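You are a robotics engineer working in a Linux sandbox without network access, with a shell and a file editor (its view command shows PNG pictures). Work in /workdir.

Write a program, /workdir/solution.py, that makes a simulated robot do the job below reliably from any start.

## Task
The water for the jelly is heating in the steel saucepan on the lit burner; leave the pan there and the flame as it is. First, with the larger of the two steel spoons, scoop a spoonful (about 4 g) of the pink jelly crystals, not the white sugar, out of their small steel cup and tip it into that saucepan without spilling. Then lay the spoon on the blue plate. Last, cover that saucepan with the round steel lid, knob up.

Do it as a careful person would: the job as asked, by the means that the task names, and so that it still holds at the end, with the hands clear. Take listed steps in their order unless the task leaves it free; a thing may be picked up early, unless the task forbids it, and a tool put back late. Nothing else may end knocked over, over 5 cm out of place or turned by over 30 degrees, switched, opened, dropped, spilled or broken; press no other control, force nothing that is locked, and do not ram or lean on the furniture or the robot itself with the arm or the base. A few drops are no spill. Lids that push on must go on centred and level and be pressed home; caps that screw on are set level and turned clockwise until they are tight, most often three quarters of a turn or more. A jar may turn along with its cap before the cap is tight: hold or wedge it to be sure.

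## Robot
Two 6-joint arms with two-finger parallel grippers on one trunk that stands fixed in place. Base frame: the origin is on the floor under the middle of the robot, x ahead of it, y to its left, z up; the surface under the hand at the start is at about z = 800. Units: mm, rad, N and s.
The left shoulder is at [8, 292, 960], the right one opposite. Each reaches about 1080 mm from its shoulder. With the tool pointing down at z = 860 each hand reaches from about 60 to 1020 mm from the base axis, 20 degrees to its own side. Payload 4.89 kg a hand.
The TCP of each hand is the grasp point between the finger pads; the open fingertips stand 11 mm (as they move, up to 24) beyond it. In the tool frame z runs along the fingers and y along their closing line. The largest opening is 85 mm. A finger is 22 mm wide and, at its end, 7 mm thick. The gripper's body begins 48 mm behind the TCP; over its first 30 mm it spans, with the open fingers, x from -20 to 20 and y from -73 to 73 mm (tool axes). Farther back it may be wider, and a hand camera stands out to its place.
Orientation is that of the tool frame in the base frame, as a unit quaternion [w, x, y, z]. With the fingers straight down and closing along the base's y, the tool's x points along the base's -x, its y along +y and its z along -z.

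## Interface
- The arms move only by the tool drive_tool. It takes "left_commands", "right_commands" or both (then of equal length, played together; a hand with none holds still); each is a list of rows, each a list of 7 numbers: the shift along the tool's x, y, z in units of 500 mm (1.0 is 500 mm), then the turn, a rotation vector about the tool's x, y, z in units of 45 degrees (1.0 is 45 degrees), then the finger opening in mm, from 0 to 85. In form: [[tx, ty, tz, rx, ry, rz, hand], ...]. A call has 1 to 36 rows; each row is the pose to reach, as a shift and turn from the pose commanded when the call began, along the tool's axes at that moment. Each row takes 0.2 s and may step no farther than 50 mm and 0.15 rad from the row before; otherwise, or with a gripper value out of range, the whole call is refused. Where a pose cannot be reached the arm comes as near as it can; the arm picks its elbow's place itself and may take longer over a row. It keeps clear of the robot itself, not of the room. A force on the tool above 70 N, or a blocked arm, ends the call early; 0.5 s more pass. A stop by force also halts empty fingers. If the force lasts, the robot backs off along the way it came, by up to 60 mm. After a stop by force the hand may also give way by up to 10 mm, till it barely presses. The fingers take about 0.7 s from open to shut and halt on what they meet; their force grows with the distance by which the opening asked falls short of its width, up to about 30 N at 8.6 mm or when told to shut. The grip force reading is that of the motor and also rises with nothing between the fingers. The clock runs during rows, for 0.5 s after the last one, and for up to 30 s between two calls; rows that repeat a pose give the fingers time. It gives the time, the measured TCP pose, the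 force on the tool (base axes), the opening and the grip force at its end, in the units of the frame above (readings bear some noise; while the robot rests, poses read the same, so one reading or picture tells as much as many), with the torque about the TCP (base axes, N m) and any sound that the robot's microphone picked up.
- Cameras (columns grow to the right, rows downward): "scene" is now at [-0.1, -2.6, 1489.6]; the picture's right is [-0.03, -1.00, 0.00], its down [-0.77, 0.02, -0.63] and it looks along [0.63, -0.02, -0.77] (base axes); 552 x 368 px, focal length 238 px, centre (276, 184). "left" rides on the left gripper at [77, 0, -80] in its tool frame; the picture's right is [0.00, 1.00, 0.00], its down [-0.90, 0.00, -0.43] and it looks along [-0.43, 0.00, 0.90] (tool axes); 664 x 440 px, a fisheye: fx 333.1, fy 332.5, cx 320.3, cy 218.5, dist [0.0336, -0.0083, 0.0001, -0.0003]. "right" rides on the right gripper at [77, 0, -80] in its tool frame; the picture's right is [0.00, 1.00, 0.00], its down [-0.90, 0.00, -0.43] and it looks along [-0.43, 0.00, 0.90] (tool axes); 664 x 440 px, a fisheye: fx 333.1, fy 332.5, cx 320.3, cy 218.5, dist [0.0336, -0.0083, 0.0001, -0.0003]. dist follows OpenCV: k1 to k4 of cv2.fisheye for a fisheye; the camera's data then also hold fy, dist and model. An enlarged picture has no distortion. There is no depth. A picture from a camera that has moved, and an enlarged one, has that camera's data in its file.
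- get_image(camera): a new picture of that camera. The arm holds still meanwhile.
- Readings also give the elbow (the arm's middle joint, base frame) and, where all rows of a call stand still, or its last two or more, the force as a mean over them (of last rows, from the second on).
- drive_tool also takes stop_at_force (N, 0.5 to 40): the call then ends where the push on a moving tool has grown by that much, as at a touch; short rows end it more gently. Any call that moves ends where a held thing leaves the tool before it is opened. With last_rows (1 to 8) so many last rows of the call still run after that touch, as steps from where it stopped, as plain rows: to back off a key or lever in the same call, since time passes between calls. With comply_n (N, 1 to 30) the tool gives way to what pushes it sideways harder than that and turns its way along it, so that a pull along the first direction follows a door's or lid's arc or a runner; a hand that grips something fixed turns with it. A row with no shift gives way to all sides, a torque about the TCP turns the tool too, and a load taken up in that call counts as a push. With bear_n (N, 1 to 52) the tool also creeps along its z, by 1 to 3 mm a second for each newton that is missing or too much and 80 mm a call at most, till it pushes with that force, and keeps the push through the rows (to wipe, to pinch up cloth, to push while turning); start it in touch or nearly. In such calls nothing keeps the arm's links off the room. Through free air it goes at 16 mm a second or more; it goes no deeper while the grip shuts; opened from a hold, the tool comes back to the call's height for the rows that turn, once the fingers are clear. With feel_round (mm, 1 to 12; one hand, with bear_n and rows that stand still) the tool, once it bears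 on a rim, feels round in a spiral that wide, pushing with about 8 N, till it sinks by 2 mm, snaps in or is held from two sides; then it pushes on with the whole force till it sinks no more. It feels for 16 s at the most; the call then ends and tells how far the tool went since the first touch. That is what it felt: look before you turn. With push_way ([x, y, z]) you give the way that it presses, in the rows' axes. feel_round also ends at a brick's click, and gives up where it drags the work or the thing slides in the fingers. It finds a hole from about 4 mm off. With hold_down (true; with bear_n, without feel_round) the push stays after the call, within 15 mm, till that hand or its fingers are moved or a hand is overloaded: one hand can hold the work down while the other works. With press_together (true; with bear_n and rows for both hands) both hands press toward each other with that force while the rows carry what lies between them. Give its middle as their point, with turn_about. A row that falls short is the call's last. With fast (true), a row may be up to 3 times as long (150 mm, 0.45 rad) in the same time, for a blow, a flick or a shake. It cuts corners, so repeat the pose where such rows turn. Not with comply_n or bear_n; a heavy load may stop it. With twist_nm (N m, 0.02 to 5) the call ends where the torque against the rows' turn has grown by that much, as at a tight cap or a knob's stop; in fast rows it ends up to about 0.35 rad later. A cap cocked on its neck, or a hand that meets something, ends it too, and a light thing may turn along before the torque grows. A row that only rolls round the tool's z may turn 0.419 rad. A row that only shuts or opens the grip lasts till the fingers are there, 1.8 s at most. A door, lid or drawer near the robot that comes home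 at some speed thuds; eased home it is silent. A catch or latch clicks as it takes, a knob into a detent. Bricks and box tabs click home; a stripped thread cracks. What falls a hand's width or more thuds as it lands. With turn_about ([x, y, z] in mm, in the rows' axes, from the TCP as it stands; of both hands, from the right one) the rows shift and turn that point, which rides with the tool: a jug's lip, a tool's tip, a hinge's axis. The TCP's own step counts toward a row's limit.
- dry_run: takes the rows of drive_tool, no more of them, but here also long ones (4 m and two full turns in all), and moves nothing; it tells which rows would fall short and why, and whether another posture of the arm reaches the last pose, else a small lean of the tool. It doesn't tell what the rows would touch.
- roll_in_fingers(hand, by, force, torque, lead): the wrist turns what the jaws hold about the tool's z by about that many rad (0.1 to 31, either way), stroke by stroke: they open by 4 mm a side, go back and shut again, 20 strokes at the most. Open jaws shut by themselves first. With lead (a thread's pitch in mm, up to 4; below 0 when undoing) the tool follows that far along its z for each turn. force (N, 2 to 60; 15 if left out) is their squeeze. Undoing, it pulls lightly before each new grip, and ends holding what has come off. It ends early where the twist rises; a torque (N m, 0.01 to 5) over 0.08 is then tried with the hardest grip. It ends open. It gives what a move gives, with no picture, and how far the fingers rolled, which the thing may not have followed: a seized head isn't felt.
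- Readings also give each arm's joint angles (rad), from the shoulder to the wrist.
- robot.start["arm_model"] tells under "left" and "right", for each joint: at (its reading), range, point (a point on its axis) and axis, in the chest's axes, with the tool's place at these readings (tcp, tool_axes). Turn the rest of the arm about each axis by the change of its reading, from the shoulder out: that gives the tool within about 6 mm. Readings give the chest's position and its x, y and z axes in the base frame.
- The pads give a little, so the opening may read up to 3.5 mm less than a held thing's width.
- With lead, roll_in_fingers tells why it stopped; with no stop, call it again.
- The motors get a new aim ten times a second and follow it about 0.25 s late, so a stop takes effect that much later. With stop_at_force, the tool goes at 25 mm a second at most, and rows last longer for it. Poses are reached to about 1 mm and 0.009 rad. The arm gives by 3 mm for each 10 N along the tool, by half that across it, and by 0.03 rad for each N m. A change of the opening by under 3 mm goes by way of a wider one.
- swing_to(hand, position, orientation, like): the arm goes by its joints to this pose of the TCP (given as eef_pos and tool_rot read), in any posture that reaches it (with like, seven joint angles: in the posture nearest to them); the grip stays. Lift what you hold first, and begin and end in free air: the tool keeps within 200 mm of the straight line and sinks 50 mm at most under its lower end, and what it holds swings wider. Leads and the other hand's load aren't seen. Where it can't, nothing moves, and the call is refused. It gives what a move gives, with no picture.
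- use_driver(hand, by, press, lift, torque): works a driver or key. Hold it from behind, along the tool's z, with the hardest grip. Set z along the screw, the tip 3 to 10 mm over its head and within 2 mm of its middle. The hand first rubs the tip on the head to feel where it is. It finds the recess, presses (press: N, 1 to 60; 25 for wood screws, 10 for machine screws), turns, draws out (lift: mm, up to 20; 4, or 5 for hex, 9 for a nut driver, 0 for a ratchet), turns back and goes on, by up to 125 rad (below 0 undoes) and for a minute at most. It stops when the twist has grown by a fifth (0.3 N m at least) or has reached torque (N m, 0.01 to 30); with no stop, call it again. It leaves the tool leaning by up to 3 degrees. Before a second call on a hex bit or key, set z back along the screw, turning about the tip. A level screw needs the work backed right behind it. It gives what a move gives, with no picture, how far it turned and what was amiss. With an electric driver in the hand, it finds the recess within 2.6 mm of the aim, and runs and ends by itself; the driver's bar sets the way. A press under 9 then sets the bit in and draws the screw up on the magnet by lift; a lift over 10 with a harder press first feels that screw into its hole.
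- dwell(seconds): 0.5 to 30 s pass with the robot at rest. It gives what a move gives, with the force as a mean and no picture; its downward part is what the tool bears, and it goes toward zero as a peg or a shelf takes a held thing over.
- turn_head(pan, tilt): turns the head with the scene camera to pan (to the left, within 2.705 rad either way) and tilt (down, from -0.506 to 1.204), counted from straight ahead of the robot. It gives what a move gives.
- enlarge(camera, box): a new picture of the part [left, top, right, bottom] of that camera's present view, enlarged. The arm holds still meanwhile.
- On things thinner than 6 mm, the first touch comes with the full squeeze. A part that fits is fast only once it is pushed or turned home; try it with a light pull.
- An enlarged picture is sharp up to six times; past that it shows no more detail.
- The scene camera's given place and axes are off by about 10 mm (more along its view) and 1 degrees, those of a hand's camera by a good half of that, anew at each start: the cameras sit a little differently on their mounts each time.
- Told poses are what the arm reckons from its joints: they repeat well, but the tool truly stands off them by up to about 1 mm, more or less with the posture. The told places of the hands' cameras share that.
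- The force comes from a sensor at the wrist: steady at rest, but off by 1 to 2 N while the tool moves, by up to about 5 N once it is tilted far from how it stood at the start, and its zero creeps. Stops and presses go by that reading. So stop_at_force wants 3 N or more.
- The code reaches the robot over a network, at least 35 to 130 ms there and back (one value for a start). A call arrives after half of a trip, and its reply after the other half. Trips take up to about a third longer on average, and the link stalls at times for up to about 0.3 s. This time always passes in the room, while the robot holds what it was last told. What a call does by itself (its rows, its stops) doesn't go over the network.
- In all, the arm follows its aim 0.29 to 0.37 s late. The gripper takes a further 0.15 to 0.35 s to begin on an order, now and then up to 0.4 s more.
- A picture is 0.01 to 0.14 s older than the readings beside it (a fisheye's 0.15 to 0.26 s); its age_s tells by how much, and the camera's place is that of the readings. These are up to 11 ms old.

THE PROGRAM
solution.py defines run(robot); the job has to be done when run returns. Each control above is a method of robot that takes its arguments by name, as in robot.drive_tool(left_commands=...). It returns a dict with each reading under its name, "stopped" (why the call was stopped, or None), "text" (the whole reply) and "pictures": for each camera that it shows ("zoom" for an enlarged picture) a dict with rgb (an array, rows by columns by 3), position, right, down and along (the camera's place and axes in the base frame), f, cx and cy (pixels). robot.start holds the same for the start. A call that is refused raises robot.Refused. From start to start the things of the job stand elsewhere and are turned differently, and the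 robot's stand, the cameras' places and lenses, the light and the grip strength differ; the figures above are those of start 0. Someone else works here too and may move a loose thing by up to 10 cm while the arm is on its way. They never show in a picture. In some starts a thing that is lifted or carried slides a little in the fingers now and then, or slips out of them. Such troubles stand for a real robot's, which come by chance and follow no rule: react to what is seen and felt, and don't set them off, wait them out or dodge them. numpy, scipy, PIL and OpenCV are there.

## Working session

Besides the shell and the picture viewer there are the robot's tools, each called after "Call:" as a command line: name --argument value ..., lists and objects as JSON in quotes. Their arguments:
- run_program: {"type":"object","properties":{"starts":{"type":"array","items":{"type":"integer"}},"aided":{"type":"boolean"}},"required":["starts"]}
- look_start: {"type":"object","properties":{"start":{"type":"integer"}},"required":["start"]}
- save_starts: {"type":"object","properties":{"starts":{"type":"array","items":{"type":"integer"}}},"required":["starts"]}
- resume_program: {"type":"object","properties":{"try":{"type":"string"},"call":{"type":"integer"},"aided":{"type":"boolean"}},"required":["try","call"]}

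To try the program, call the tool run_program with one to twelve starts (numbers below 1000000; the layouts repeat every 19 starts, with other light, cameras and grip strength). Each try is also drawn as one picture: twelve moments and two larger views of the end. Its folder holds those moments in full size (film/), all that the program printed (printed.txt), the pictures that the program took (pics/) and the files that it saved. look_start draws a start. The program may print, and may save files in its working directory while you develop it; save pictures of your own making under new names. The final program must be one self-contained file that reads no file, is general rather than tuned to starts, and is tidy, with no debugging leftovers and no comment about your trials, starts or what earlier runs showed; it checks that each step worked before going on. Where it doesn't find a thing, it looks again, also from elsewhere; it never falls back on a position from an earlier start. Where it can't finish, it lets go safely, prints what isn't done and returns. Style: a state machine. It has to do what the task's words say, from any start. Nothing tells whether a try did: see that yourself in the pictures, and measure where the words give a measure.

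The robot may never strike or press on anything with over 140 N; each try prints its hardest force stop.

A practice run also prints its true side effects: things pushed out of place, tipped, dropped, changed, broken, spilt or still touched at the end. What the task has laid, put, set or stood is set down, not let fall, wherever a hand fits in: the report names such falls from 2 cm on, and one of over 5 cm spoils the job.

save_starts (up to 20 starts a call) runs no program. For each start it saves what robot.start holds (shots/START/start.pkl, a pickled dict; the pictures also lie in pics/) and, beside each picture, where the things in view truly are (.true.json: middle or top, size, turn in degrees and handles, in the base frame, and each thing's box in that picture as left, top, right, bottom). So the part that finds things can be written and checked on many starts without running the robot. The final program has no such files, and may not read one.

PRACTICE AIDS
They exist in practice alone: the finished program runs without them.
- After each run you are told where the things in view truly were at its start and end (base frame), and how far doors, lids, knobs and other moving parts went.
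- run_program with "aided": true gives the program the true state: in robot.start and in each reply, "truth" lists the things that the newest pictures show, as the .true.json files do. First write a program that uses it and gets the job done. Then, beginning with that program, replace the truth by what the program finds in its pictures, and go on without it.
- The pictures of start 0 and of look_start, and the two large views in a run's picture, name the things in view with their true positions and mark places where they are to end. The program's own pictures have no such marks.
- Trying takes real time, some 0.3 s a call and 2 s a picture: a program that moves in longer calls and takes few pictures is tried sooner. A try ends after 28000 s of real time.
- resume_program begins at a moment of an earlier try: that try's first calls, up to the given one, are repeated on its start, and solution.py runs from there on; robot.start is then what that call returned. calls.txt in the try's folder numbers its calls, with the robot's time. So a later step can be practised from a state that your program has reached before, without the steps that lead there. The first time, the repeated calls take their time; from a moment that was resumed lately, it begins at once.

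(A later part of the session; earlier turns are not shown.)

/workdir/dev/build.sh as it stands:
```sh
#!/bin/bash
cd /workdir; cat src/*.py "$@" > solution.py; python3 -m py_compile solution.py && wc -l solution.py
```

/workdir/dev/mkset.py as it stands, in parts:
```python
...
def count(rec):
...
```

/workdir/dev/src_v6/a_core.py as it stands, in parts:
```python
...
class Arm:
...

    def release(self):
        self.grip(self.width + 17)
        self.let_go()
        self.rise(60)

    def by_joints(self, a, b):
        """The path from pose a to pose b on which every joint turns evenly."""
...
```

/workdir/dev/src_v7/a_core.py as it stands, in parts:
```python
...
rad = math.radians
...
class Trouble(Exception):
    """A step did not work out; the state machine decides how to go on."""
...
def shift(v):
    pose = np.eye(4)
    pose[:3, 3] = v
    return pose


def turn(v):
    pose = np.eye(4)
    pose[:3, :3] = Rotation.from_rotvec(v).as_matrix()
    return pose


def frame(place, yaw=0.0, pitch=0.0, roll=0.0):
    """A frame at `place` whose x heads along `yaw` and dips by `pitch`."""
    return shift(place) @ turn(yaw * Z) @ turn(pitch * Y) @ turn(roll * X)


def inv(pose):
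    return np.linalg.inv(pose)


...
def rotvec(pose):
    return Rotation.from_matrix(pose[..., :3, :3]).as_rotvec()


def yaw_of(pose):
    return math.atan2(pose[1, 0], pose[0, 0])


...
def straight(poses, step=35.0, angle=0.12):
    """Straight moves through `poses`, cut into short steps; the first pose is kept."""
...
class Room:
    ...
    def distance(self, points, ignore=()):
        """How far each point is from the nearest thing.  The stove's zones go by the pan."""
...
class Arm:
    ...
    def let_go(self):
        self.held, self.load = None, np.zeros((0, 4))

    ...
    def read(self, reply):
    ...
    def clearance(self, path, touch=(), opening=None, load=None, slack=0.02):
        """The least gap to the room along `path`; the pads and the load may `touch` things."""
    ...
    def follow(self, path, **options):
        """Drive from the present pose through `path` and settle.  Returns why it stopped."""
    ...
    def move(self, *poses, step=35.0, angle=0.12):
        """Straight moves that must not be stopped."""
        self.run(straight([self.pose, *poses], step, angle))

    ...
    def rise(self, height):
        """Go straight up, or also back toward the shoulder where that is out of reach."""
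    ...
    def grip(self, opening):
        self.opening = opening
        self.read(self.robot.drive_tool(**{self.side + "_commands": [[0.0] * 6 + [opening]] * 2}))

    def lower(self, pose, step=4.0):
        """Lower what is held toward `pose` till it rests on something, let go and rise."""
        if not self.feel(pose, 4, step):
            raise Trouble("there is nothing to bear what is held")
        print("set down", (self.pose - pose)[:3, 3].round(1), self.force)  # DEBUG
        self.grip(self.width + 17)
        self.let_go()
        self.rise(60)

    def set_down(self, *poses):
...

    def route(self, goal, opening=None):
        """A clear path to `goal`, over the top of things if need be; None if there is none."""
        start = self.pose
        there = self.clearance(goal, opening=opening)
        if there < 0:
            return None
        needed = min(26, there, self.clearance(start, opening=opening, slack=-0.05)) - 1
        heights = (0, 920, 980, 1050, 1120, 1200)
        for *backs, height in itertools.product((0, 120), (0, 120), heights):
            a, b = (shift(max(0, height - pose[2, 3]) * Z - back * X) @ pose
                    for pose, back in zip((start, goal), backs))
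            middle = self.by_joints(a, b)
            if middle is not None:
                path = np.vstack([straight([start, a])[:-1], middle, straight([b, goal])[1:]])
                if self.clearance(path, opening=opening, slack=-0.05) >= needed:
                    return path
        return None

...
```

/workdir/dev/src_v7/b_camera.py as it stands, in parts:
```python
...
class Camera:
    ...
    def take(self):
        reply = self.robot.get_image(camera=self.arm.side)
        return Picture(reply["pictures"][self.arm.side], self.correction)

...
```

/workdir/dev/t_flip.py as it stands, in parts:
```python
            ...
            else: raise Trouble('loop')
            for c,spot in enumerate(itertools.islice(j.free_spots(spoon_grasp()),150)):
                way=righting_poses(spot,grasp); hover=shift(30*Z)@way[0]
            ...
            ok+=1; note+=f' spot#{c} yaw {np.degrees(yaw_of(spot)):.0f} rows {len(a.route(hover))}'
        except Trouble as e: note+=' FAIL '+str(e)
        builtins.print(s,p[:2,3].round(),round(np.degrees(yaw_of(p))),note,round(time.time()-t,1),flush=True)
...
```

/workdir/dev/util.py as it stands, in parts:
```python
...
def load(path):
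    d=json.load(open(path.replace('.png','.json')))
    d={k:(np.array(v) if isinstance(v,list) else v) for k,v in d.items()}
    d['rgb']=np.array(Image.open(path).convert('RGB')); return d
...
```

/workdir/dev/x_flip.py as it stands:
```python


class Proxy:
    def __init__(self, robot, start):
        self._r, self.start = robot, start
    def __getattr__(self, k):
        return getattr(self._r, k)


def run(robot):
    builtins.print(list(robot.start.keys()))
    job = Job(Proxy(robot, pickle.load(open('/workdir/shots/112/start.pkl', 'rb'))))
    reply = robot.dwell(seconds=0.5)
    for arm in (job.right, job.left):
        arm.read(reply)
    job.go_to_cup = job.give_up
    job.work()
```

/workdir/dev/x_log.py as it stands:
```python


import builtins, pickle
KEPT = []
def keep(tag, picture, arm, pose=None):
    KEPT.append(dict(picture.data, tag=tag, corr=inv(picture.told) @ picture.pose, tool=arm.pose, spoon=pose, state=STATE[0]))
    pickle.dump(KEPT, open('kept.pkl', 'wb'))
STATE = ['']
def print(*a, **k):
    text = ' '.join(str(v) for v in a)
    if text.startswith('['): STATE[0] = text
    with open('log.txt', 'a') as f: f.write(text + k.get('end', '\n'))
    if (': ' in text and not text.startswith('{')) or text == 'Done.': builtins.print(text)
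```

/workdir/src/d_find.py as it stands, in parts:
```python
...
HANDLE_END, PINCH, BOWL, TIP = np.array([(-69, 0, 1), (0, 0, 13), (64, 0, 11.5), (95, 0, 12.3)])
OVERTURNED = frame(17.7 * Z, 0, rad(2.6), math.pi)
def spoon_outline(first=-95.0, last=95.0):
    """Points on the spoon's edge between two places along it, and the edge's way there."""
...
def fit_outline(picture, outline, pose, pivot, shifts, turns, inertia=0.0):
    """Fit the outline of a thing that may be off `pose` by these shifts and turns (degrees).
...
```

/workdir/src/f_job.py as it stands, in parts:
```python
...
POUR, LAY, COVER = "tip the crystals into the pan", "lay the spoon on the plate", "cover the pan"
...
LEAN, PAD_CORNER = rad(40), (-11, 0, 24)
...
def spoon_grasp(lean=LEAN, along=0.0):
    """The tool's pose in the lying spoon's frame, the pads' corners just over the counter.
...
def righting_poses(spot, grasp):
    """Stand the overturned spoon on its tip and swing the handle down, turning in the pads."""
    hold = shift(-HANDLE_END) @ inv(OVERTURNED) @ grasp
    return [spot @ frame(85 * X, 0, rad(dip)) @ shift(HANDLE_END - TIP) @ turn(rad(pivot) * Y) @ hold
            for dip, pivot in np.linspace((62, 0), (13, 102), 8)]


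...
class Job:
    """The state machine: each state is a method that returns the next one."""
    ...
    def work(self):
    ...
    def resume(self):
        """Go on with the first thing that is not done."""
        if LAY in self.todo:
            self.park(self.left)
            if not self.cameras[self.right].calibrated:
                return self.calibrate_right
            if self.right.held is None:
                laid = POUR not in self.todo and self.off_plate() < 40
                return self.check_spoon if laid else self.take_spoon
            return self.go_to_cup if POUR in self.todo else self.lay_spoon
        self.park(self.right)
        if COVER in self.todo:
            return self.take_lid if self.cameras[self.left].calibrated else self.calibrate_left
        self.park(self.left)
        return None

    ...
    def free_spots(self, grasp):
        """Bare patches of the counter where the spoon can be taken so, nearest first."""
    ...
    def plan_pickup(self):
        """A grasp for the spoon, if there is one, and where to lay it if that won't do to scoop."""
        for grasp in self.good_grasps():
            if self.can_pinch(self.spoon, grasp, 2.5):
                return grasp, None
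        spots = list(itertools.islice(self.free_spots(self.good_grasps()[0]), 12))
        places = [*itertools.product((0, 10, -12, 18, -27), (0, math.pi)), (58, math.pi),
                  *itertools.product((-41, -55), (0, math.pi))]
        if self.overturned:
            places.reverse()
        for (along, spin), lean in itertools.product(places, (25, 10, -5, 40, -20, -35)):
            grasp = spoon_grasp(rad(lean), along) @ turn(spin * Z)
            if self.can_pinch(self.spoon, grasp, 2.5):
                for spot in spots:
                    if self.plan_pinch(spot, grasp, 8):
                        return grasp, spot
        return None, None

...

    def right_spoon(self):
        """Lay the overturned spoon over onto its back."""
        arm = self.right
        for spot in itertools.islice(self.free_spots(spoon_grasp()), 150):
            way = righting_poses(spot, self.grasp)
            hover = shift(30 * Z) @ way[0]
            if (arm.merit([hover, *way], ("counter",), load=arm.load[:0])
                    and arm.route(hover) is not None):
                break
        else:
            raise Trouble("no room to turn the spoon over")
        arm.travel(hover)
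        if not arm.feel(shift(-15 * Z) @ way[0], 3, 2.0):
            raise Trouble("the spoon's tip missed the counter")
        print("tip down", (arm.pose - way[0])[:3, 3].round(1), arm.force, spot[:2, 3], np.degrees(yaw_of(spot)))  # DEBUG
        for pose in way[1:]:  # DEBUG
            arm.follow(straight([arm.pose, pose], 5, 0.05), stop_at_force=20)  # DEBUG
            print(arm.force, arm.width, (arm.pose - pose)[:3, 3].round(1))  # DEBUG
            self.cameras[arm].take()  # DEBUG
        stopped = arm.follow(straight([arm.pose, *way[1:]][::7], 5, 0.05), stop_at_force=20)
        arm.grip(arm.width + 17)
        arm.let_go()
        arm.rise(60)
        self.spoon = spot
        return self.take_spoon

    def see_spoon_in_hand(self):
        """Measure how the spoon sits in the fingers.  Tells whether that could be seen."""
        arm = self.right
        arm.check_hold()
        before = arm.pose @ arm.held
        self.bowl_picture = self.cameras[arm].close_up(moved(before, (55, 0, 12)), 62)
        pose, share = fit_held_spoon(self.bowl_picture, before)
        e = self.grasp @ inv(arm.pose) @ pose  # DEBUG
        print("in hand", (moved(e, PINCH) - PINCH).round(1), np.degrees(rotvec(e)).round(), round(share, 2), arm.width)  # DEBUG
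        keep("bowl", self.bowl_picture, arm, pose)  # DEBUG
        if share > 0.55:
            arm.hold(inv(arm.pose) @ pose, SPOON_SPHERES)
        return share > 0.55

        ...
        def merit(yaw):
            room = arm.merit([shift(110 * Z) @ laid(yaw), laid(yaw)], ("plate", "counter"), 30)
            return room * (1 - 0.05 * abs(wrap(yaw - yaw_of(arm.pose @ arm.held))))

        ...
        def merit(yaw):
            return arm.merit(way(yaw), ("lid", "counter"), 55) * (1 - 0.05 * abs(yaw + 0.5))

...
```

```bash
cd /workdir/dev && sed -n 40,80p t_mc.py; (timeout 280 python3 t_mc.py 1 8 v > /tmp/mc1.txt &  timeout 280 python3 t_mc.py 2 8 v > /tmp/mc2.txt; wait); cat /tmp/mc1.txt /tmp/mc2.txt | grep -o "relay(x[-0-9]*\|DRAG" | sort | uniq -c | sort -k1nr | paste -sd' '; tail -qn1 /tmp/mc1.txt /tmp/mc2.txt
```

```text
        else: raise Trouble('loop')
        return True,note,start
    except Trouble as e: return False,f'FAIL {stage} {e}'+note,start
if __name__=='__main__':
    rng=np.random.default_rng(int(sys.argv[1])); n=ok=rel=0
    for s in range(19):
        for k in range(int(sys.argv[2])):
            good,note,start=trial(s,rng,k>0); n+=1; ok+=good; rel+=bool(note)
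            if not good or (note and len(sys.argv)>3): print(s,k,*start,note,flush=True)
    print(ok,n,rel)
     40 relay(x-2       8 relay(x-4       3 relay(x-6       2 relay(x-18       2 relay(x-42       2 relay(x-43       2 relay(x11       2 relay(x56       1 DRAG       1 relay(x-14       1 relay(x-29       1 relay(x-57       1 relay(x54
152 152 36
150 152 32
```

```bash
cd /workdir/dev && grep -h "FAIL\|x-4[23]\|x-57\|DRAG" /tmp/mc1.txt /tmp/mc2.txt; cd .. && python3 - <<'EOF'
def sub(f, a, b):
    s=open(f).read()
    assert s.count(a)==1, (f,a,s.count(a))
    open(f,'w').write(s.replace(a,b))
f='src/f_job.py'
sub(f,'''        places = [*itertools.product((0, 10, -12, 18, -27), (0, math.pi)), (58, math.pi),
                  *itertools.product((-41, -55), (0, math.pi))]
        if self.overturned:
            places.reverse()
''','''        alongs = (-12, -27, 0) if self.overturned else (0, 10, -12, 18, -27)
        places = [*itertools.product(alongs, (0, math.pi)), (58, math.pi)]
''')
EOF
dev/build.sh dev/x_log.py dev/x_flip.py; cd dev; (timeout 280 python3 t_mc.py 1 8 v > /tmp/mc1.txt &  timeout 280 python3 t_mc.py 2 8 v > /tmp/mc2.txt; wait); grep -h "FAIL\|DRAG" /tmp/mc1.txt /tmp/mc2.txt; tail -qn1 /tmp/mc1.txt /tmp/mc2.txt
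```

```text
6 2 [645. -25.] -16  relay(x-57 l25 d90 a20 r8 1s)
9 3 [ 410. -132.] -6  relay(x-43 l25 d35 a0 r2 0s)
14 3 [636.  43.] 69  relay(x-42 l40 d35 a0 r2 1s)
14 5 [649.  26.] 73  relay(x-42 l40 d50 a-0 r3 1s)
7 2 [585.  74.] 161  DRAG(d71 a-0 lean0 1s)
9 2 [ 434. -141.] -22  relay(x-43 l25 d35 a0 r2 0s)
14 1 [623. -17.] 92 FAIL plan0 no room to get at the spoon
14 2 [655. -33.] 99 FAIL plan0 no room to get at the spoon
1655 solution.py
6 2 [645. -25.] -16 FAIL plan0 no room to get at the spoon
9 3 [ 410. -132.] -6  DRAG(d35 a0 lean0 0s)
14 3 [636.  43.] 69  DRAG(d35 a0 lean0 1s)
14 5 [649.  26.] 73  DRAG(d50 a-0 lean20 1s)
7 2 [585.  74.] 161  DRAG(d71 a-0 lean0 1s)
9 2 [ 434. -141.] -22  DRAG(d35 a0 lean0 0s)
14 1 [623. -17.] 92 FAIL plan0 no room to get at the spoon
14 2 [655. -33.] 99 FAIL plan0 no room to get at the spoon
151 152 36
150 152 32
```

```bash
cd /workdir && python3 - <<'EOF'
import re
f='src/f_job.py'
s=open(f).read()
a=s.index('    def right_spoon(self):'); b=s.index('    def see_spoon_in_hand(self):')
s=s[:a]+'''    def plan_righting(self):
        """A spot to turn the spoon over at, and a path there on which it may hang straight down."""
        arm = self.right
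        for spot in itertools.islice(self.free_spots(spoon_grasp()), 150):
            way = righting_poses(spot, self.grasp)
            hover = shift(100 * Z) @ way[0]
            if arm.merit([hover, *way], ("counter",), load=arm.load[:0]):
                path = arm.route(hover)
                if path is not None and self.room.distance(path[:, :3, 3] - 180 * Z).min() > 0:
                    return spot, path
        raise Trouble("no room to turn the spoon over")

    def right_spoon(self):
        """Turn the overturned spoon onto its back, with its bowl resting on the counter."""
        arm = self.right
        self.sag("lifted")  # DEBUG
        arm.rise(180)
        self.sag("risen")  # DEBUG
        self.spoon, path = self.plan_righting()
        way = righting_poses(self.spoon, self.grasp)
        arm.run(path)
        self.sag("there")  # DEBUG
        arm.move(shift(25 * Z) @ way[0])
        stopped = arm.follow(straight([arm.pose, *way], 5, 0.05), stop_at_force=15)
        if stopped:
            raise Trouble(f"the spoon does not turn in the pads: {stopped}")
        arm.release()
        return self.take_spoon

'''+s[b:]
s=s.replace('''            for dip, pivot in np.linspace((62, 0), (13, 102), 8)]''','''            for dip, pivot in np.linspace((62, 0), (12, 102), 8)]''')
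s=s.replace('''        """Turn the overturned spoon onto its back, with its bowl resting on the counter."""''','''        """Turn the spoon right side up, with its bowl resting on the counter."""''')
open(f,'w').write(s)
f='src/a_core.py'
s=open(f).read()
old='''    def lower(self, pose, step=4.0):
        """Lower what is held toward `pose` till it rests on something, let go and rise."""
'''
assert old in s
s=s.replace(old,'''    def release(self):
        self.grip(self.width + 17)
        self.let_go()
        self.rise(60)

'''+old)
old='''self.force)  # DEBUG
        self.grip(self.width + 17)
        self.let_go()
        self.rise(60)
'''
assert old in s
s=s.replace(old,'''self.force)  # DEBUG
        self.release()
''')
open(f,'w').write(s)
EOF
cat >> dev/x_log.py <<'EOF'
def _sag(self, tag):
    arm = self.right; p = self.cameras[arm].take(); pose = arm.pose @ arm.held @ OVERTURNED
    got, share = fit_outline(p, spoon_outline(-30), pose, HANDLE_END, (6, 0, 6), (8, 50, 2))
    print("sag", tag, np.degrees(rotvec(inv(pose) @ got)).round(), round(share, 2), arm.width)
Job.sag = _sag
EOF
cat > dev/x_flip.py <<'EOF'


def run(robot):
    job = Job(robot)
    job.go_to_cup = job.give_up
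    job.work()
EOF
python3 - <<'EOF'
f='/workdir/dev/t_flip.py'
s=open(f).read()
a=s.index("            for c,spot in"); b=s.index("        except Trouble")
s=s[:a]+"""            a.rise(180); spot,path=j.plan_righting(); ok+=1; note+=f' yaw {np.degrees(yaw_of(spot)):.0f} rows {len(path)} rise {a.clearance(a.pose):.0f}'
"""+s[b:]
open(f,'w').write(s)
EOF
dev/build.sh dev/x_log.py dev/x_flip.py; cd dev; timeout 550 python3 t_flip.py
```

```text
1655 solution.py
0 [ 555. -109.] -165  relay yaw 135 rows 27 rise 66 0.7
0 [ 610. -180.] 83  yaw 103 rows 29 rise 64 0.1
0 [471. -63.] -170  relay yaw 150 rows 27 rise 67 0.6
1 [619. -25.] 173  relay yaw 133 rows 27 rise 65 0.7
1 [ 618. -123.] 169  relay yaw 129 rows 27 rise 65 0.8
1 [559. -12.] -15  yaw -75 rows 38 rise 59 1.9
2 [480. -71.] 113  yaw 113 rows 27 rise 64 0.1
2 [438.  19.] 82  yaw 82 rows 27 rise 64 0.1
2 [579.   8.] -126  relay yaw -86 rows 27 rise 27 1.5
3 [ 512. -125.] -24  yaw 16 rows 24 rise 57 1.0
3 [394. -36.] 6  relay yaw -54 rows 27 rise 22 0.7
3 [540. -65.] -179  relay yaw 81 rows 27 rise 29 0.8
4 [493. 149.] -44  relay yaw -64 rows 27 rise 23 0.9
4 [521. 105.] -50  yaw -70 rows 29 rise 25 0.4
4 [516.  33.] 166  relay yaw 126 rows 27 rise 65 0.5
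5 [ 548. -155.] -42  yaw 58 rows 25 rise 57 4.4
5 [ 579. -157.] -162  relay yaw -102 rows 24 rise 71 1.7
5 [647.  90.] -98  FAIL drag 0.7
6 [531. -48.] 65  relay yaw 65 rows 27 rise 65 0.5
6 [574. -17.] 46  relay yaw 46 rows 27 rise 68 0.5
6 [552.  15.] -141  relay yaw -101 rows 26 rise 56 0.8
7 [483.  -5.] -80  yaw -100 rows 29 rise 31 0.1
7 [430.  38.] 2  relay yaw 22 rows 26 rise 21 0.8
7 [595.  93.] 5  relay yaw 65 rows 29 rise 42 0.8
8 [549. 296.] -39  relay yaw 41 rows 23 rise 19 0.8
8 [461. 147.] -141  relay yaw -61 rows 24 rise 69 1.1
8 [472. 107.] -87  yaw -67 rows 26 rise 38 0.1
9 [521. -69.] -156  relay yaw 124 rows 27 rise 65 0.7
9 [505. -32.] -8  yaw 12 rows 31 rise 3 1.7
9 [444.  75.] -132  yaw -92 rows 25 rise 71 0.3
10 [577. -95.] 118  relay yaw 98 rows 27 rise 59 0.7
10 [577.  91.] -58  yaw -78 rows 33 rise 23 0.7
10 [ 571. -114.] 88  FAIL drag 0.4
11 [454.  26.] 4  relay yaw 24 rows 27 rise 14 0.5
11 [465.  -2.] -130  relay yaw -70 rows 25 rise 54 0.9
11 [496. 116.] 4  relay yaw 24 rows 37 rise 44 0.7
12 [472. -79.] -97  yaw -97 rows 27 rise 43 0.2
12 [ 595. -149.] 143  relay yaw 143 rows 27 rise 66 0.7
12 [ 454. -107.] -30  yaw 10 rows 24 rise 16 0.8
13 [529. -47.] 161  relay yaw 141 rows 26 rise 67 0.7
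13 [485.  61.] 114  yaw 114 rows 27 rise 64 0.1
13 [566.  85.] -138  relay yaw -58 rows 33 rise 35 1.8
14 [573. -37.] 73  yaw 73 rows 27 rise 37 0.1
14 [580.  47.] 17  yaw 57 rows 34 rise 23 0.2
14 [492. -76.] 54  yaw 74 rows 29 rise 65 0.1
15 [542.  88.] -56  relay yaw -76 rows 29 rise 23 1.5
15 [549. -53.] -15  yaw -75 rows 38 rise 24 1.0
15 [613.  77.] 124  relay yaw 64 rows 27 rise 63 1.0
16 [484. 120.] -146  relay yaw -66 rows 25 rise 48 0.8
16 [429. 177.] -172  relay yaw 128 rows 27 rise 64 0.8
16 [543.  46.] 70  yaw 70 rows 27 rise 30 0.1
17 [494. -15.] -41  yaw 19 rows 23 rise 39 2.3
17 [517.  91.] -17  yaw 23 rows 24 rise 38 0.8
17 [453.  28.] 130  yaw 130 rows 27 rise 65 0.1
18 [467. 121.] -9  relay yaw 51 rows 26 rise 44 0.6
18 [533. 215.] 161  relay yaw 61 rows 24 rise 64 0.6
18 [462. 139.] -134  relay yaw -94 rows 25 rise -inf 1.3
55 57
```

```bash
cd /workdir && python3 - <<'EOF'
def sub(f, a, b):
    s=open(f).read()
    assert s.count(a)==1, (f,a,s.count(a))
    open(f,'w').write(s.replace(a,b))
f='src/a_core.py'
sub(f,'''    def route(self, goal, opening=None):''','''    def route(self, goal, opening=None, heights=(0, 920, 980, 1050, 1120, 1200)):''')
sub(f,'''        heights = (0, 920, 980, 1050, 1120, 1200)
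''','')
f='src/f_job.py'
sub(f,'''            hover = shift(100 * Z) @ way[0]
            if arm.merit([hover, *way], ("counter",), load=arm.load[:0]):
                path = arm.route(hover)
                if path is not None and self.room.distance(path[:, :3, 3] - 180 * Z).min() > 0:
                    return spot, path
''','''            if arm.merit(way, ("counter",), load=arm.load[:0]):
                path = arm.route(shift(25 * Z) @ way[0], heights=(1040, 1120))
                if path is not None:
                    if self.room.distance(path[:, :3, 3] - 180 * Z, ("counter",)).min() > 10:
                        return spot, path
''')
sub(f,'''        arm.rise(180)
        self.sag("risen")  # DEBUG
        self.spoon, path = self.plan_righting()
        way = righting_poses(self.spoon, self.grasp)
        arm.run(path)
        self.sag("there")  # DEBUG
        arm.move(shift(25 * Z) @ way[0])
        stopped = arm.follow(straight([arm.pose, *way], 5, 0.05), stop_at_force=15)
''','''        self.spoon, path = self.plan_righting()
        arm.run(path)
        self.sag("there")  # DEBUG
        way = straight([arm.pose, *righting_poses(self.spoon, self.grasp)], 5, 0.05)
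        stopped = arm.follow(way, stop_at_force=15)
''')
sub('dev/t_flip.py','a.rise(180); ','')
EOF
dev/build.sh dev/x_log.py dev/x_flip.py; cd dev; timeout 550 python3 t_flip.py | grep -v " [01]\.[0-9]$"
```

```text
1651 solution.py
2 [579.   8.] -126  relay FAIL no room to turn the spoon over 10.9
8 [549. 296.] -39  relay FAIL no room to turn the spoon over 4.7
9 [505. -32.] -8  FAIL no room to turn the spoon over 13.3
11 [465.  -2.] -130  relay FAIL no room to turn the spoon over 9.7
14 [580.  47.] 17  yaw 17 rows 40 rise 22 2.3
15 [542.  88.] -56  relay yaw -16 rows 33 rise 23 2.1
51 57
```

Call:
resume_program --try "027_start112" --call 98 --aided true

```text
start 112: the program crashed; ended at 238 s after 0 calls; force stops 0; side effects: none; picture: runs/030_start112/film.png
truly, at the start (base frame, mm): steel spoon middle [548.0, -20.0, 809.0], turned 18.0 degrees; steel cup of jelly crystals middle [502.0, 171.0, 821.0], turned -47.0 degrees; steel saucepan middle [797.0, 56.0, 970.0], turned 175.0 degrees; side plate middle [472.0, -230.0, 810.0], turned -75.0 degrees; saucepan lid middle [542.0, 570.0, 816.0], turned 5.0 degrees
truly, at the end (base frame, mm): steel spoon middle [599.0, 141.0, 810.0], turned -140.0 degrees; steel cup of jelly crystals middle [502.0, 171.0, 821.0], turned -47.0 degrees; steel saucepan middle [797.0, 56.0, 970.0], turned 175.0 degrees; side plate middle [472.0, -230.0, 810.0], turned -75.0 degrees; saucepan lid middle [542.0, 570.0, 816.0], turned 5.0 degrees
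Traceback (most recent call last):
  File "solution.py", line 1649, in run
    job = Job(robot)
  File "solution.py", line 948, in __init__
    self.cameras = {arm: Camera(robot, arm) for arm in (self.right, self.left)}
                         ~~~~~~^^^^^^^^^^^^
  File "solution.py", line 488, in __init__
    self.lens = robot.start["pictures"][arm.side]
                ~~~~~~~~~~~~~~~~~~~~~~~^^^^^^^^^^
KeyError: 'right'
```

```bash
cd /workdir && cat > dev/x_flip.py <<'EOF'


class Proxy:
    def __init__(self, robot, start):
        self._r, self.start = robot, start
    def __getattr__(self, k):
        return getattr(self._r, k)


def run(robot):
    job = Job(Proxy(robot, pickle.load(open('/workdir/shots/112/start.pkl', 'rb'))))
    for arm in (job.right, job.left):
        arm.read(robot.start)
    job.go_to_cup = job.give_up
    job.work()
EOF
dev/build.sh dev/x_log.py dev/x_flip.py; cd dev; python3 - <<'EOF'
s=open('t_flip.py').read()
s=s.replace("for s in range(19):","for s in (2,8,9,11):").replace("        except Trouble as e: note+=' FAIL '+str(e)","""        except Trouble as e:
            note+=' FAIL '+str(e)
            builtins.print(a.pose[:3,3].round(), round(np.degrees(yaw_of(j.spoon))), a.clearance(a.pose), j.room.distance(a.pose[None,:3,3]-180*Z,('counter',)), [[round(max(-99,a.clearance(shift((-b,0,h-a.pose[2,3]))@a.pose))) for h in (900,950,1000,1040)] for b in (0,120)])""")
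exec(s)
EOF
```

```text
1660 solution.py
2 [480. -71.] 113  yaw 113 rows 35 rise 40 0.1
2 [438.  19.] 82  yaw 82 rows 35 rise 10 0.1
[599. 133. 871.] -86 32.246592396667666 [52.87] [[32, -99, -99, -99], [27, 41, 38, 35]]
2 [579.   8.] -126  relay FAIL no room to turn the spoon over 9.8
[452. 396. 871.] -19 39.73515985677156 [68.83] [[40, 40, -99, -99], [-14, -15, -15, -13]]
8 [549. 296.] -39  relay FAIL no room to turn the spoon over 4.3
8 [461. 147.] -141  relay yaw -81 rows 35 rise 40 1.1
8 [472. 107.] -87  yaw -87 rows 37 rise 40 0.3
9 [521. -69.] -156  relay yaw 124 rows 35 rise 29 0.7
[429. -22. 871.] -8 11.32634169571486 [58.66] [[11, 41, 13, -3], [-66, -66, -66, -66]]
9 [505. -32.] -8  FAIL no room to turn the spoon over 12.2
9 [444.  75.] -132  yaw -92 rows 34 rise 33 0.3
11 [454.  26.] 4  relay yaw 24 rows 35 rise 14 0.5
[491. 144. 871.] -110 40.0 [52.32] [[54, 59, -99, -99], [26, 67, 66, 68]]
11 [465.  -2.] -130  relay FAIL no room to turn the spoon over 8.2
11 [496. 116.] 4  relay yaw 24 rows 40 rise 40 0.6
8 12
```

Call:
resume_program --try "027_start112" --call 98 --aided true

```text
start 112: the program ran to its end; ended at 413 s after 75 calls; force stops 0; side effects: none; picture: runs/031_start112/film.png
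truly, at the start (base frame, mm): steel spoon middle [548.0, -20.0, 809.0], turned 18.0 degrees; steel cup of jelly crystals middle [502.0, 171.0, 821.0], turned -47.0 degrees; steel saucepan middle [797.0, 56.0, 970.0], turned 175.0 degrees; side plate middle [472.0, -230.0, 810.0], turned -75.0 degrees; saucepan lid middle [542.0, 570.0, 816.0], turned 5.0 degrees
truly, at the end (base frame, mm): steel spoon middle [592.0, 123.0, 809.0], turned 63.0 degrees; steel cup of jelly crystals middle [502.0, 171.0, 821.0], turned -47.0 degrees; steel saucepan middle [797.0, 56.0, 970.0], turned 175.0 degrees; side plate middle [472.0, -230.0, 810.0], turned -75.0 degrees; saucepan lid middle [542.0, 570.0, 816.0], turned 5.0 degrees
truly, parts that move: left burner knob turns from 0 (shut) to 140 (open) degrees: 90 at the start, 90 to 90 on the way, 90 at the end; right burner knob turns from 0 (shut) to 140 (open) degrees: 0 at the start, 0 to 0 on the way, 0 at the end; right crockery cupboard door turns from 0 (shut) to 108 (open) degrees: 0 at the start, 0 to 0 on the way, 0 at the end
right_spoon: what was held has slipped out
Not done: tip the crystals into the pan; lay the spoon on the plate; cover the pan
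```

```bash
cd /workdir && cut -c1-220 runs/031_start112/log.txt; ls runs/031_start112/pics | grep png | paste -sd' '; sed -n 125,175p runs/031_start112/calls.txt | paste -sd' '
```

```text
[survey] {'cup': (0.72, array([490., 170.])), 'plate': (0.7, array([ 474., -232.])), 'lid': (0.8, array([528., 574.])), 'spoon': (0.72, array([594., 146.]))}
[find_pan] pan 0.67 [870.   52.  991.5]
[resume] [calibrate_right] view 1.0 view 1.0 view 1.0 view 1.0 calibrated [503.  170.  841.5] [ 0.7 -2.3  4.6] 0.28
measure pan 1.0 [867.6  50.8 991.5] [-2.4 -1.2  0. ] 0.67
[take_spoon] lying roll 12.0 0.83 0.87 spoon [599.6 139.3 800. ] -139.5 0.97 over True 0.83 0.97
measure cup 1.0 [502.9 168.9 841.5] [-0.1 -1.   0. ] 0.14
lying roll -9.0 0.69 0.73 spoon [598.4 139.6 800. ] -139.5 0.95 over True 0.69 0.95
aside 1.92
lying roll 9.0 0.61 0.66 spoon [598.2 139.4 800. ] -139.5 0.93 over True 0.66 0.93
aside 0.33
reached [ 0.07  0.27 -0.54]
gripped 10.0 True 8.3 [ 0.3 -0.5  0.5]
[relay_spoon] set down [1.  0.1 9.6] [0.9 0.3 1.8]
[take_spoon] lying roll -12.0 0.88 0.96 spoon [600.4 137.9 800. ] 81.7 0.99 over True 0.96 0.99
lying roll 2.0 0.91 0.91 spoon [601.2 140.1 800. ] 81.7 0.93 over True 0.91 0.93
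aside 0.59
lying roll 6.0 0.78 0.81 spoon [600.9 141.4 800. ] 81.7 0.97 over True 0.78 0.97
aside -0.28
reached [-0.16  0.44  0.19]
gripped 40.0 True 12.1 [ 0.5  0.1 -0.1]
[right_spoon] sag lifted [-1.  0.  0.] 0.93 12.1
sag there [ 0.  4. -1.] 0.91 12.1
right_spoon: what was held has slipped out
[recover] [survey] {'cup': (0.71, array([490., 170.])), 'plate': (0.73, array([ 474., -232.])), 'lid': (0.81, array([528., 574.])), 'spoon': (0.85, array([578., 120.]))}
[resume] [take_spoon] lying roll -3.0 0.91 0.92 spoon [591.3 122.5 800. ] 62.1 0.91 over False 0.91 0.86
lying roll 0.0 0.89 0.89 spoon [592.  123.2 800. ] 61.6 0.89 over False 0.89 0.67
aside 1.23
lying roll 2.0 0.8 0.76 spoon [592.1 122.9 800. ] 61.9 0.8 over False 0.8 0.65
aside 0.33
reached [-0.23  0.14 -0.53]
gripped 40.0 True 7.1 [0.1 0.8 1.2]
in hand [-1.1  0.   1.8] [ 7.  0. -1.] 0.82 7.1
bite 13.9 1.3
[resume] [give_up] set down [ 0.5  0.3 11.1] [0.2 0.4 2.5]
Not done: tip the crystals into the pan; lay the spoon on the plate; cover the pan
125_left.png 127_right.png 129_left.png 133_right.png 136_zoom.png 138_zoom.png 142_zoom.png 144_zoom.png 145_zoom.png 147_zoom.png 149_zoom.png 150_zoom.png 153_zoom.png 156_zoom.png 167_zoom.png 169_zoom.png 172_zoom.png 177_right.png 180_right.png 186_right.png 188_left.png 192_zoom.png 194_zoom.png 197_zoom.png 202_zoom.png
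125 293.1 s drive_tool 126 293.1 s enlarge 127 295.1 s drive_tool 128 296.8 s drive_tool 129 298.9 s drive_tool 130 306.1 s drive_tool 131 309.5 s drive_tool 132 311.0 s drive_tool 133 312.9 s drive_tool 134 317.6 s drive_tool 135 317.6 s enlarge 136 325.1 s drive_tool 137 325.1 s enlarge 138 327.6 s drive_tool 139 331.1 s drive_tool 140 331.1 s enlarge 141 333.2 s drive_tool 142 334.9 s drive_tool 143 337.1 s drive_tool 144 337.1 s get_image 145 344.4 s drive_tool 146 346.5 s drive_tool 147 346.5 s get_image 148 350.3 s drive_tool 149 351.3 s dwell 150 352.8 s drive_tool 151 357.6 s drive_tool 152 357.6 s get_image 153 364.5 s drive_tool 154 364.6 s get_image 155 371.5 s drive_tool 156 374.8 s drive_tool 157 374.9 s enlarge 158 383.0 s drive_tool 159 383.1 s enlarge 160 385.2 s drive_tool 161 388.7 s drive_tool 162 388.7 s enlarge 163 390.6 s drive_tool 164 392.3 s drive_tool 165 394.4 s drive_tool 166 394.4 s enlarge 167 396.3 s drive_tool 168 397.6 s drive_tool 169 400.9 s drive_tool 170 402.6 s drive_tool 171 404.5 s drive_tool 172 411.7 s drive_tool 173 413.0 s drive_tool
```

```bash
cd /workdir && python3 - <<'EOF'
def sub(f, a, b):
    s=open(f).read()
    assert s.count(a)==1, (f,a,s.count(a))
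    open(f,'w').write(s.replace(a,b))
f='src/f_job.py'
sub(f,'''                path = arm.route(shift(25 * Z) @ way[0], heights=(1040, 1120))
                if path is not None:
                    if self.room.distance(path[:, :3, 3] - 180 * Z, ("counter",)).min() > 10:
                        return spot, path
''','''                path = arm.route(shift(25 * Z) @ way[0], heights=(1040, 1120, 980, 920))
                if path is not None:
                    return spot, path
''')
sub(f,'''        """A spot to turn the spoon over at, and a path there on which it may hang straight down."""''','''        """A spot to turn the spoon over at, and a path there that leaves it room to sag."""''')
sub(f,'''            return self.go_to_cup if POUR in self.todo else self.lay_spoon
''','''            if self.overturned:
                return self.relay_spoon
            return self.go_to_cup if POUR in self.todo else self.lay_spoon
''')
EOF
cat > dev/x_flip2.py <<'EOF'


class Lab(Job):
    """Overturn the spoon, let the program right it; three rounds."""
    spoil = 0

    def good_grasps(self):
        if not self.overturned and self.spoil % 2 == 0:
            return [spoon_grasp(LEAN, -50)]
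        return Job.good_grasps(self)

    def fit_to_scoop(self, most_roll=14):
        return True

    def go_to_cup(self):
        arm = self.right
        if self.spoil % 2:
            self.spoil += 1
            return self.give_up if self.spoil >= 4 else self.relay_spoon
        for spot in itertools.islice(self.free_spots(spoon_grasp()), 5 + 20 * self.spoil, 400):
            way = [spot @ frame(85 * X, 0, rad(d)) @ turn(math.pi * X) @ shift(-TIP) @ inv(arm.held) for d in (62, 56)]
            if arm.merit(way, ("counter",)):
                path = arm.route(shift(25 * Z) @ way[0], heights=(1040, 1120, 980, 920))
                if path is not None:
                    break
        arm.run(path); arm.move(*way, step=8)
        arm.grip(40); arm.let_go()
        arm.move(arm.pose @ shift(-60 * Z)); arm.rise(60)
        self.spoil += 1
        print("LAB: overturned")
        return self.survey


def run(robot):
    Lab(robot).work()
EOF
dev/build.sh dev/x_log.py dev/x_flip2.py; cd dev; timeout 550 python3 t_flip.py | grep -v " [01]\.[0-9]$"
```

```text
1681 solution.py
8 [549. 296.] -39  relay FAIL no room to turn the spoon over 4.3
54 57
```

Call:
run_program --starts '[1,4,9,13]' --aided true

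```text
start 1: the program ran to its end; ended at 443 s after 163 calls; force stops 0; side effects: none; picture: runs/032_start1/film.png
truly, at the start (base frame, mm): steel spoon middle [601.0, -66.0, 809.0], turned 26.0 degrees; steel cup of jelly crystals middle [649.0, 79.0, 821.0], turned 169.0 degrees; steel saucepan middle [847.0, 6.0, 970.0], turned 175.0 degrees; side plate middle [575.0, -282.0, 810.0], turned 145.0 degrees; saucepan lid middle [528.0, 299.0, 816.0], turned -44.0 degrees
truly, at the end (base frame, mm): steel spoon middle [486.0, -32.0, 809.0], turned 111.0 degrees; steel cup of jelly crystals middle [649.0, 79.0, 821.0], turned 169.0 degrees; steel saucepan middle [847.0, 6.0, 970.0], turned 175.0 degrees; side plate middle [575.0, -282.0, 810.0], turned 145.0 degrees; saucepan lid middle [528.0, 299.0, 816.0], turned -44.0 degrees
truly, parts that move: left burner knob turns from 0 (shut) to 140 (open) degrees: 90 at the start, 90 to 90 on the way, 90 at the end; right burner knob turns from 0 (shut) to 140 (open) degrees: 0 at the start, 0 to 0 on the way, 0 at the end; right crockery cupboard door turns from 0 (shut) to 108 (open) degrees: 0 at the start, 0 to 0 on the way, 0 at the end
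take_spoon: the spoon is not where it was
LAB: overturned
LAB: overturned
Not done: tip the crystals into the pan; lay the spoon on the plate; cover the pan

start 4: the program ran to its end; ended at 440 s after 157 calls; force stops 0; side effects: none; picture: runs/032_start4/film.png
truly, at the start (base frame, mm): steel spoon middle [557.0, -11.0, 809.0], turned -32.0 degrees; steel cup of jelly crystals middle [573.0, 217.0, 821.0], turned -103.0 degrees; steel saucepan middle [797.0, 56.0, 970.0], turned 175.0 degrees; side plate middle [499.0, -240.0, 810.0], turned -79.0 degrees; saucepan lid middle [518.0, 388.0, 816.0], turned -108.0 degrees
truly, at the end (base frame, mm): steel spoon middle [467.0, 20.0, 809.0], turned 110.0 degrees; steel cup of jelly crystals middle [573.0, 217.0, 821.0], turned -103.0 degrees; steel saucepan middle [797.0, 56.0, 970.0], turned 175.0 degrees; side plate middle [499.0, -240.0, 810.0], turned -79.0 degrees; saucepan lid middle [518.0, 388.0, 816.0], turned -108.0 degrees
truly, parts that move: left burner knob turns from 0 (shut) to 140 (open) degrees: 90 at the start, 90 to 90 on the way, 90 at the end; right burner knob turns from 0 (shut) to 140 (open) degrees: 0 at the start, 0 to 0 on the way, 0 at the end; right crockery cupboard door turns from 0 (shut) to 108 (open) degrees: 0 at the start, 0 to 0 on the way, 0 at the end
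LAB: overturned
take_spoon: the spoon is not where it was
LAB: overturned
Not done: tip the crystals into the pan; lay the spoon on the plate; cover the pan

start 9: the program crashed; ended at 256 s after 105 calls; force stops 0; side effects: spoon is still touched; picture: runs/032_start9/film.png
truly, at the start (base frame, mm): steel spoon middle [391.0, -94.0, 809.0], turned 5.0 degrees; steel cup of jelly crystals middle [512.0, 36.0, 821.0], turned 162.0 degrees; steel saucepan middle [747.0, -44.0, 970.0], turned 175.0 degrees; side plate middle [405.0, -250.0, 810.0], turned -4.0 degrees; saucepan lid middle [425.0, 241.0, 816.0], turned -127.0 degrees; right burner knob middle [629.0, -402.0, 856.0], turned to 0.0 degrees (shut 0.0, open 140.0); left burner knob middle [629.0, -47.0, 856.0], turned to 90.0 degrees (shut 0.0, open 140.0)
truly, at the end (base frame, mm): steel spoon middle [490.0, -129.0, 854.0], turned 123.0 degrees; steel cup of jelly crystals middle [512.0, 36.0, 821.0], turned 162.0 degrees; steel saucepan middle [747.0, -44.0, 970.0], turned 175.0 degrees; side plate middle [405.0, -250.0, 810.0], turned -4.0 degrees; saucepan lid middle [425.0, 241.0, 816.0], turned -127.0 degrees; left burner knob middle [629.0, -47.0, 856.0], turned to 90.0 degrees (shut 0.0, open 140.0); right burner knob middle [629.0, -402.0, 856.0], turned to 0.0 degrees (shut 0.0, open 140.0); gas stove middle [805.0, -238.0, 845.0], turned -90.0 degrees; drip tray middle [808.0, -46.0, 884.0], turned -90.0 degrees; pan support middle [808.0, -46.0, 901.0], turned -90.0 degrees; drip tray middle [806.0, -401.0, 884.0], turned -90.0 degrees; burner head middle [806.0, -401.0, 884.0], turned -90.0 degrees; pan support middle [806.0, -401.0, 901.0], turned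 -90.0 degrees; blue measuring spoon middle [470.0, -576.0, 808.0], turned -90.0 degrees
truly, parts that move: right burner knob turns from 0 (shut) to 140 (open) degrees: 0 at the start, 0 to 0 on the way, 0 at the end; left burner knob turns from 0 (shut) to 140 (open) degrees: 90 at the start, 90 to 90 on the way, 90 at the end; right crockery cupboard door turns from 0 (shut) to 108 (open) degrees: 0 at the start, 0 to 0 on the way, 0 at the end
LAB: overturned
Traceback (most recent call last):
  File "solution.py", line 1681, in run
    Lab(robot).work()
    ~~~~~~~~~~~~~~~^^
  File "solution.py", line 964, in work
    state = state()
  File "solution.py", line 1672, in go_to_cup
    arm.run(path); arm.move(*way, step=8)
            ^^^^
UnboundLocalError: cannot access local variable 'path' where it is not associated with a value

start 13: the program ran to its end; ended at 373 s after 149 calls; force stops 0; side effects: none; picture: runs/032_start13/film.png
truly, at the start (base frame, mm): steel spoon middle [570.0, 35.0, 809.0], turned 151.0 degrees; steel cup of jelly crystals middle [564.0, 180.0, 821.0], turned 135.0 degrees; steel saucepan middle [797.0, 56.0, 970.0], turned 175.0 degrees; side plate middle [484.0, -191.0, 810.0], turned 151.0 degrees; saucepan lid middle [497.0, 369.0, 816.0], turned 136.0 degrees
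truly, at the end (base frame, mm): steel spoon middle [482.0, 23.0, 809.0], turned 127.0 degrees; steel cup of jelly crystals middle [564.0, 180.0, 821.0], turned 135.0 degrees; steel saucepan middle [797.0, 56.0, 970.0], turned 175.0 degrees; side plate middle [484.0, -191.0, 810.0], turned 151.0 degrees; saucepan lid middle [497.0, 369.0, 816.0], turned 136.0 degrees
truly, parts that move: left burner knob turns from 0 (shut) to 140 (open) degrees: 90 at the start, 90 to 90 on the way, 90 at the end; right burner knob turns from 0 (shut) to 140 (open) degrees: 0 at the start, 0 to 0 on the way, 0 at the end; right crockery cupboard door turns from 0 (shut) to 108 (open) degrees: 0 at the start, 0 to 0 on the way, 0 at the end
LAB: overturned
LAB: overturned
Not done: tip the crystals into the pan; lay the spoon on the plate; cover the pan
```

```bash
cd /workdir && for d in runs/032_*; do echo == $d; grep -o -E "\[(right_spoon|relay_spoon|drag_spoon)\]|over (True|False) .*|sag .*|gripped [^[]*|LAB.*|[a-z_]+: [a-z].*" $d/log.txt | sed 's/over False/U/; s/over True/OV/' | tr -s ' ' | paste -sd'|'; done
```

```text
== runs/032_start1
U 0.91 0.86|U 1.0 0.93|U 1.0 0.84|gripped 25.0 False 7.6 |[relay_spoon]|U 0.95 0.88|U 0.19 0.14|take_spoon: the spoon is not where it was|U 0.97 0.71|U 0.92 0.72|U 0.91 0.65|gripped 40.0 True 10.8 |LAB: overturned|OV 0.92 0.99|OV 0.91 0.98|OV 0.73 0.99|gripped 40.0 True 12.0 |[right_spoon]|sag lifted [-5. -1. -1.] 0.96 12.0|sag there [ 8. -2. 2.] 0.94 12.0|U 0.98 0.94|U 0.93 0.75|U 0.9 0.65|gripped 40.0 True 7.1 |[relay_spoon]|U 0.98 0.87|U 0.91 0.81|U 0.85 0.73|gripped 40.0 True 10.8 |LAB: overturned|OV 0.9 0.99|OV 0.91 0.98|OV 0.73 0.98|gripped 40.0 True 12.0 |[right_spoon]|sag lifted [ 4. -0. 0.] 0.92 12.0|sag there [ 1. -2. 1.] 0.91 12.0|U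 0.98 0.87|U 0.94 0.73|U 0.77 0.66|gripped 40.0 True 7.1 |done: tip the crystals into the pan; lay the spoon on the plate; cover the pan
== runs/032_start13
U 0.95 0.84|U 0.89 0.8|U 0.89 0.66|gripped 25.0 True 7.1 |[relay_spoon]|U 0.98 0.77|U 0.87 0.85|U 0.89 0.64|gripped 40.0 True 11.3 |LAB: overturned|OV 0.82 0.98|OV 0.87 0.99|OV 0.83 0.98|gripped 40.0 True 12.0 |[right_spoon]|sag lifted [-4. -4. -0.] 0.89 12.0|sag there [1. 2. 0.] 0.86 12.0|U 0.97 0.89|U 0.89 0.75|U 0.89 0.67|gripped 40.0 True 7.1 |[relay_spoon]|U 0.98 0.82|U 0.9 0.81|U 0.85 0.69|gripped 40.0 True 11.3 |LAB: overturned|OV 0.88 0.98|OV 0.92 0.99|OV 0.7 0.99|gripped 40.0 True 12.0 |[right_spoon]|sag lifted [ 1. -1. 0.] 0.88 12.0|sag there [ 0. 4. -0.] 0.87 12.0|U 0.97 0.83|U 0.93 0.72|U 0.8 0.71|gripped 40.0 True 7.1 |done: tip the crystals into the pan; lay the spoon on the plate; cover the pan
== runs/032_start4
U 0.98 0.86|U 0.98 0.83|U 0.93 0.74|gripped 40.0 True 11.3 |LAB: overturned|OV 0.88 0.99|OV 0.13 0.12|take_spoon: the spoon is not where it was|OV 0.88 0.98|OV 0.75 0.92|OV 0.71 0.9|gripped 10.0 True 8.5 |[relay_spoon]|OV 0.92 0.95|OV 0.86 0.99|OV 0.79 0.95|gripped 40.0 True 12.0 |[right_spoon]|sag lifted [ 1. -1. 0.] 0.96 12.0|sag there [0. 2. 0.] 0.86 12.0|U 0.94 0.85|U 0.93 0.78|U 0.84 0.66|gripped 40.0 True 7.1 |[relay_spoon]|U 0.95 0.86|U 0.92 0.73|U 0.84 0.65|gripped 40.0 True 11.3 |LAB: overturned|OV 0.88 0.99|OV 0.9 0.98|OV 0.79 0.95|gripped 40.0 True 12.0 |[right_spoon]|sag lifted [-0. -1. -1.] 0.93 12.0|sag there [1. 2. 0.] 0.96 12.0|U 0.98 0.84|U 0.95 0.79|U 0.88 0.66|gripped 40.0 True 7.1 |done: tip the crystals into the pan; lay the spoon on the plate; cover the pan
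== runs/032_start9
U 0.95 0.89|U 0.91 0.78|U 0.9 0.7|gripped 25.0 True 7.3 |[relay_spoon]|U 0.97 0.9|U 0.92 0.82|U 0.85 0.73|gripped 40.0 True 11.1 |LAB: overturned|OV 0.85 0.99|OV 0.86 0.98|OV 0.8 0.96|gripped 40.0 True 11.9 |[right_spoon]|sag lifted [-0. 2. -0.] 0.93 11.9|sag there [0. 4. 0.] 0.96 11.9|U 0.99 0.78|U 0.95 0.75|U 0.91 0.69|gripped 40.0 True 7.3 |[relay_spoon]|U 0.97 0.86|U 0.91 0.8|U 0.84 0.63|gripped 40.0 True 11.1 
```

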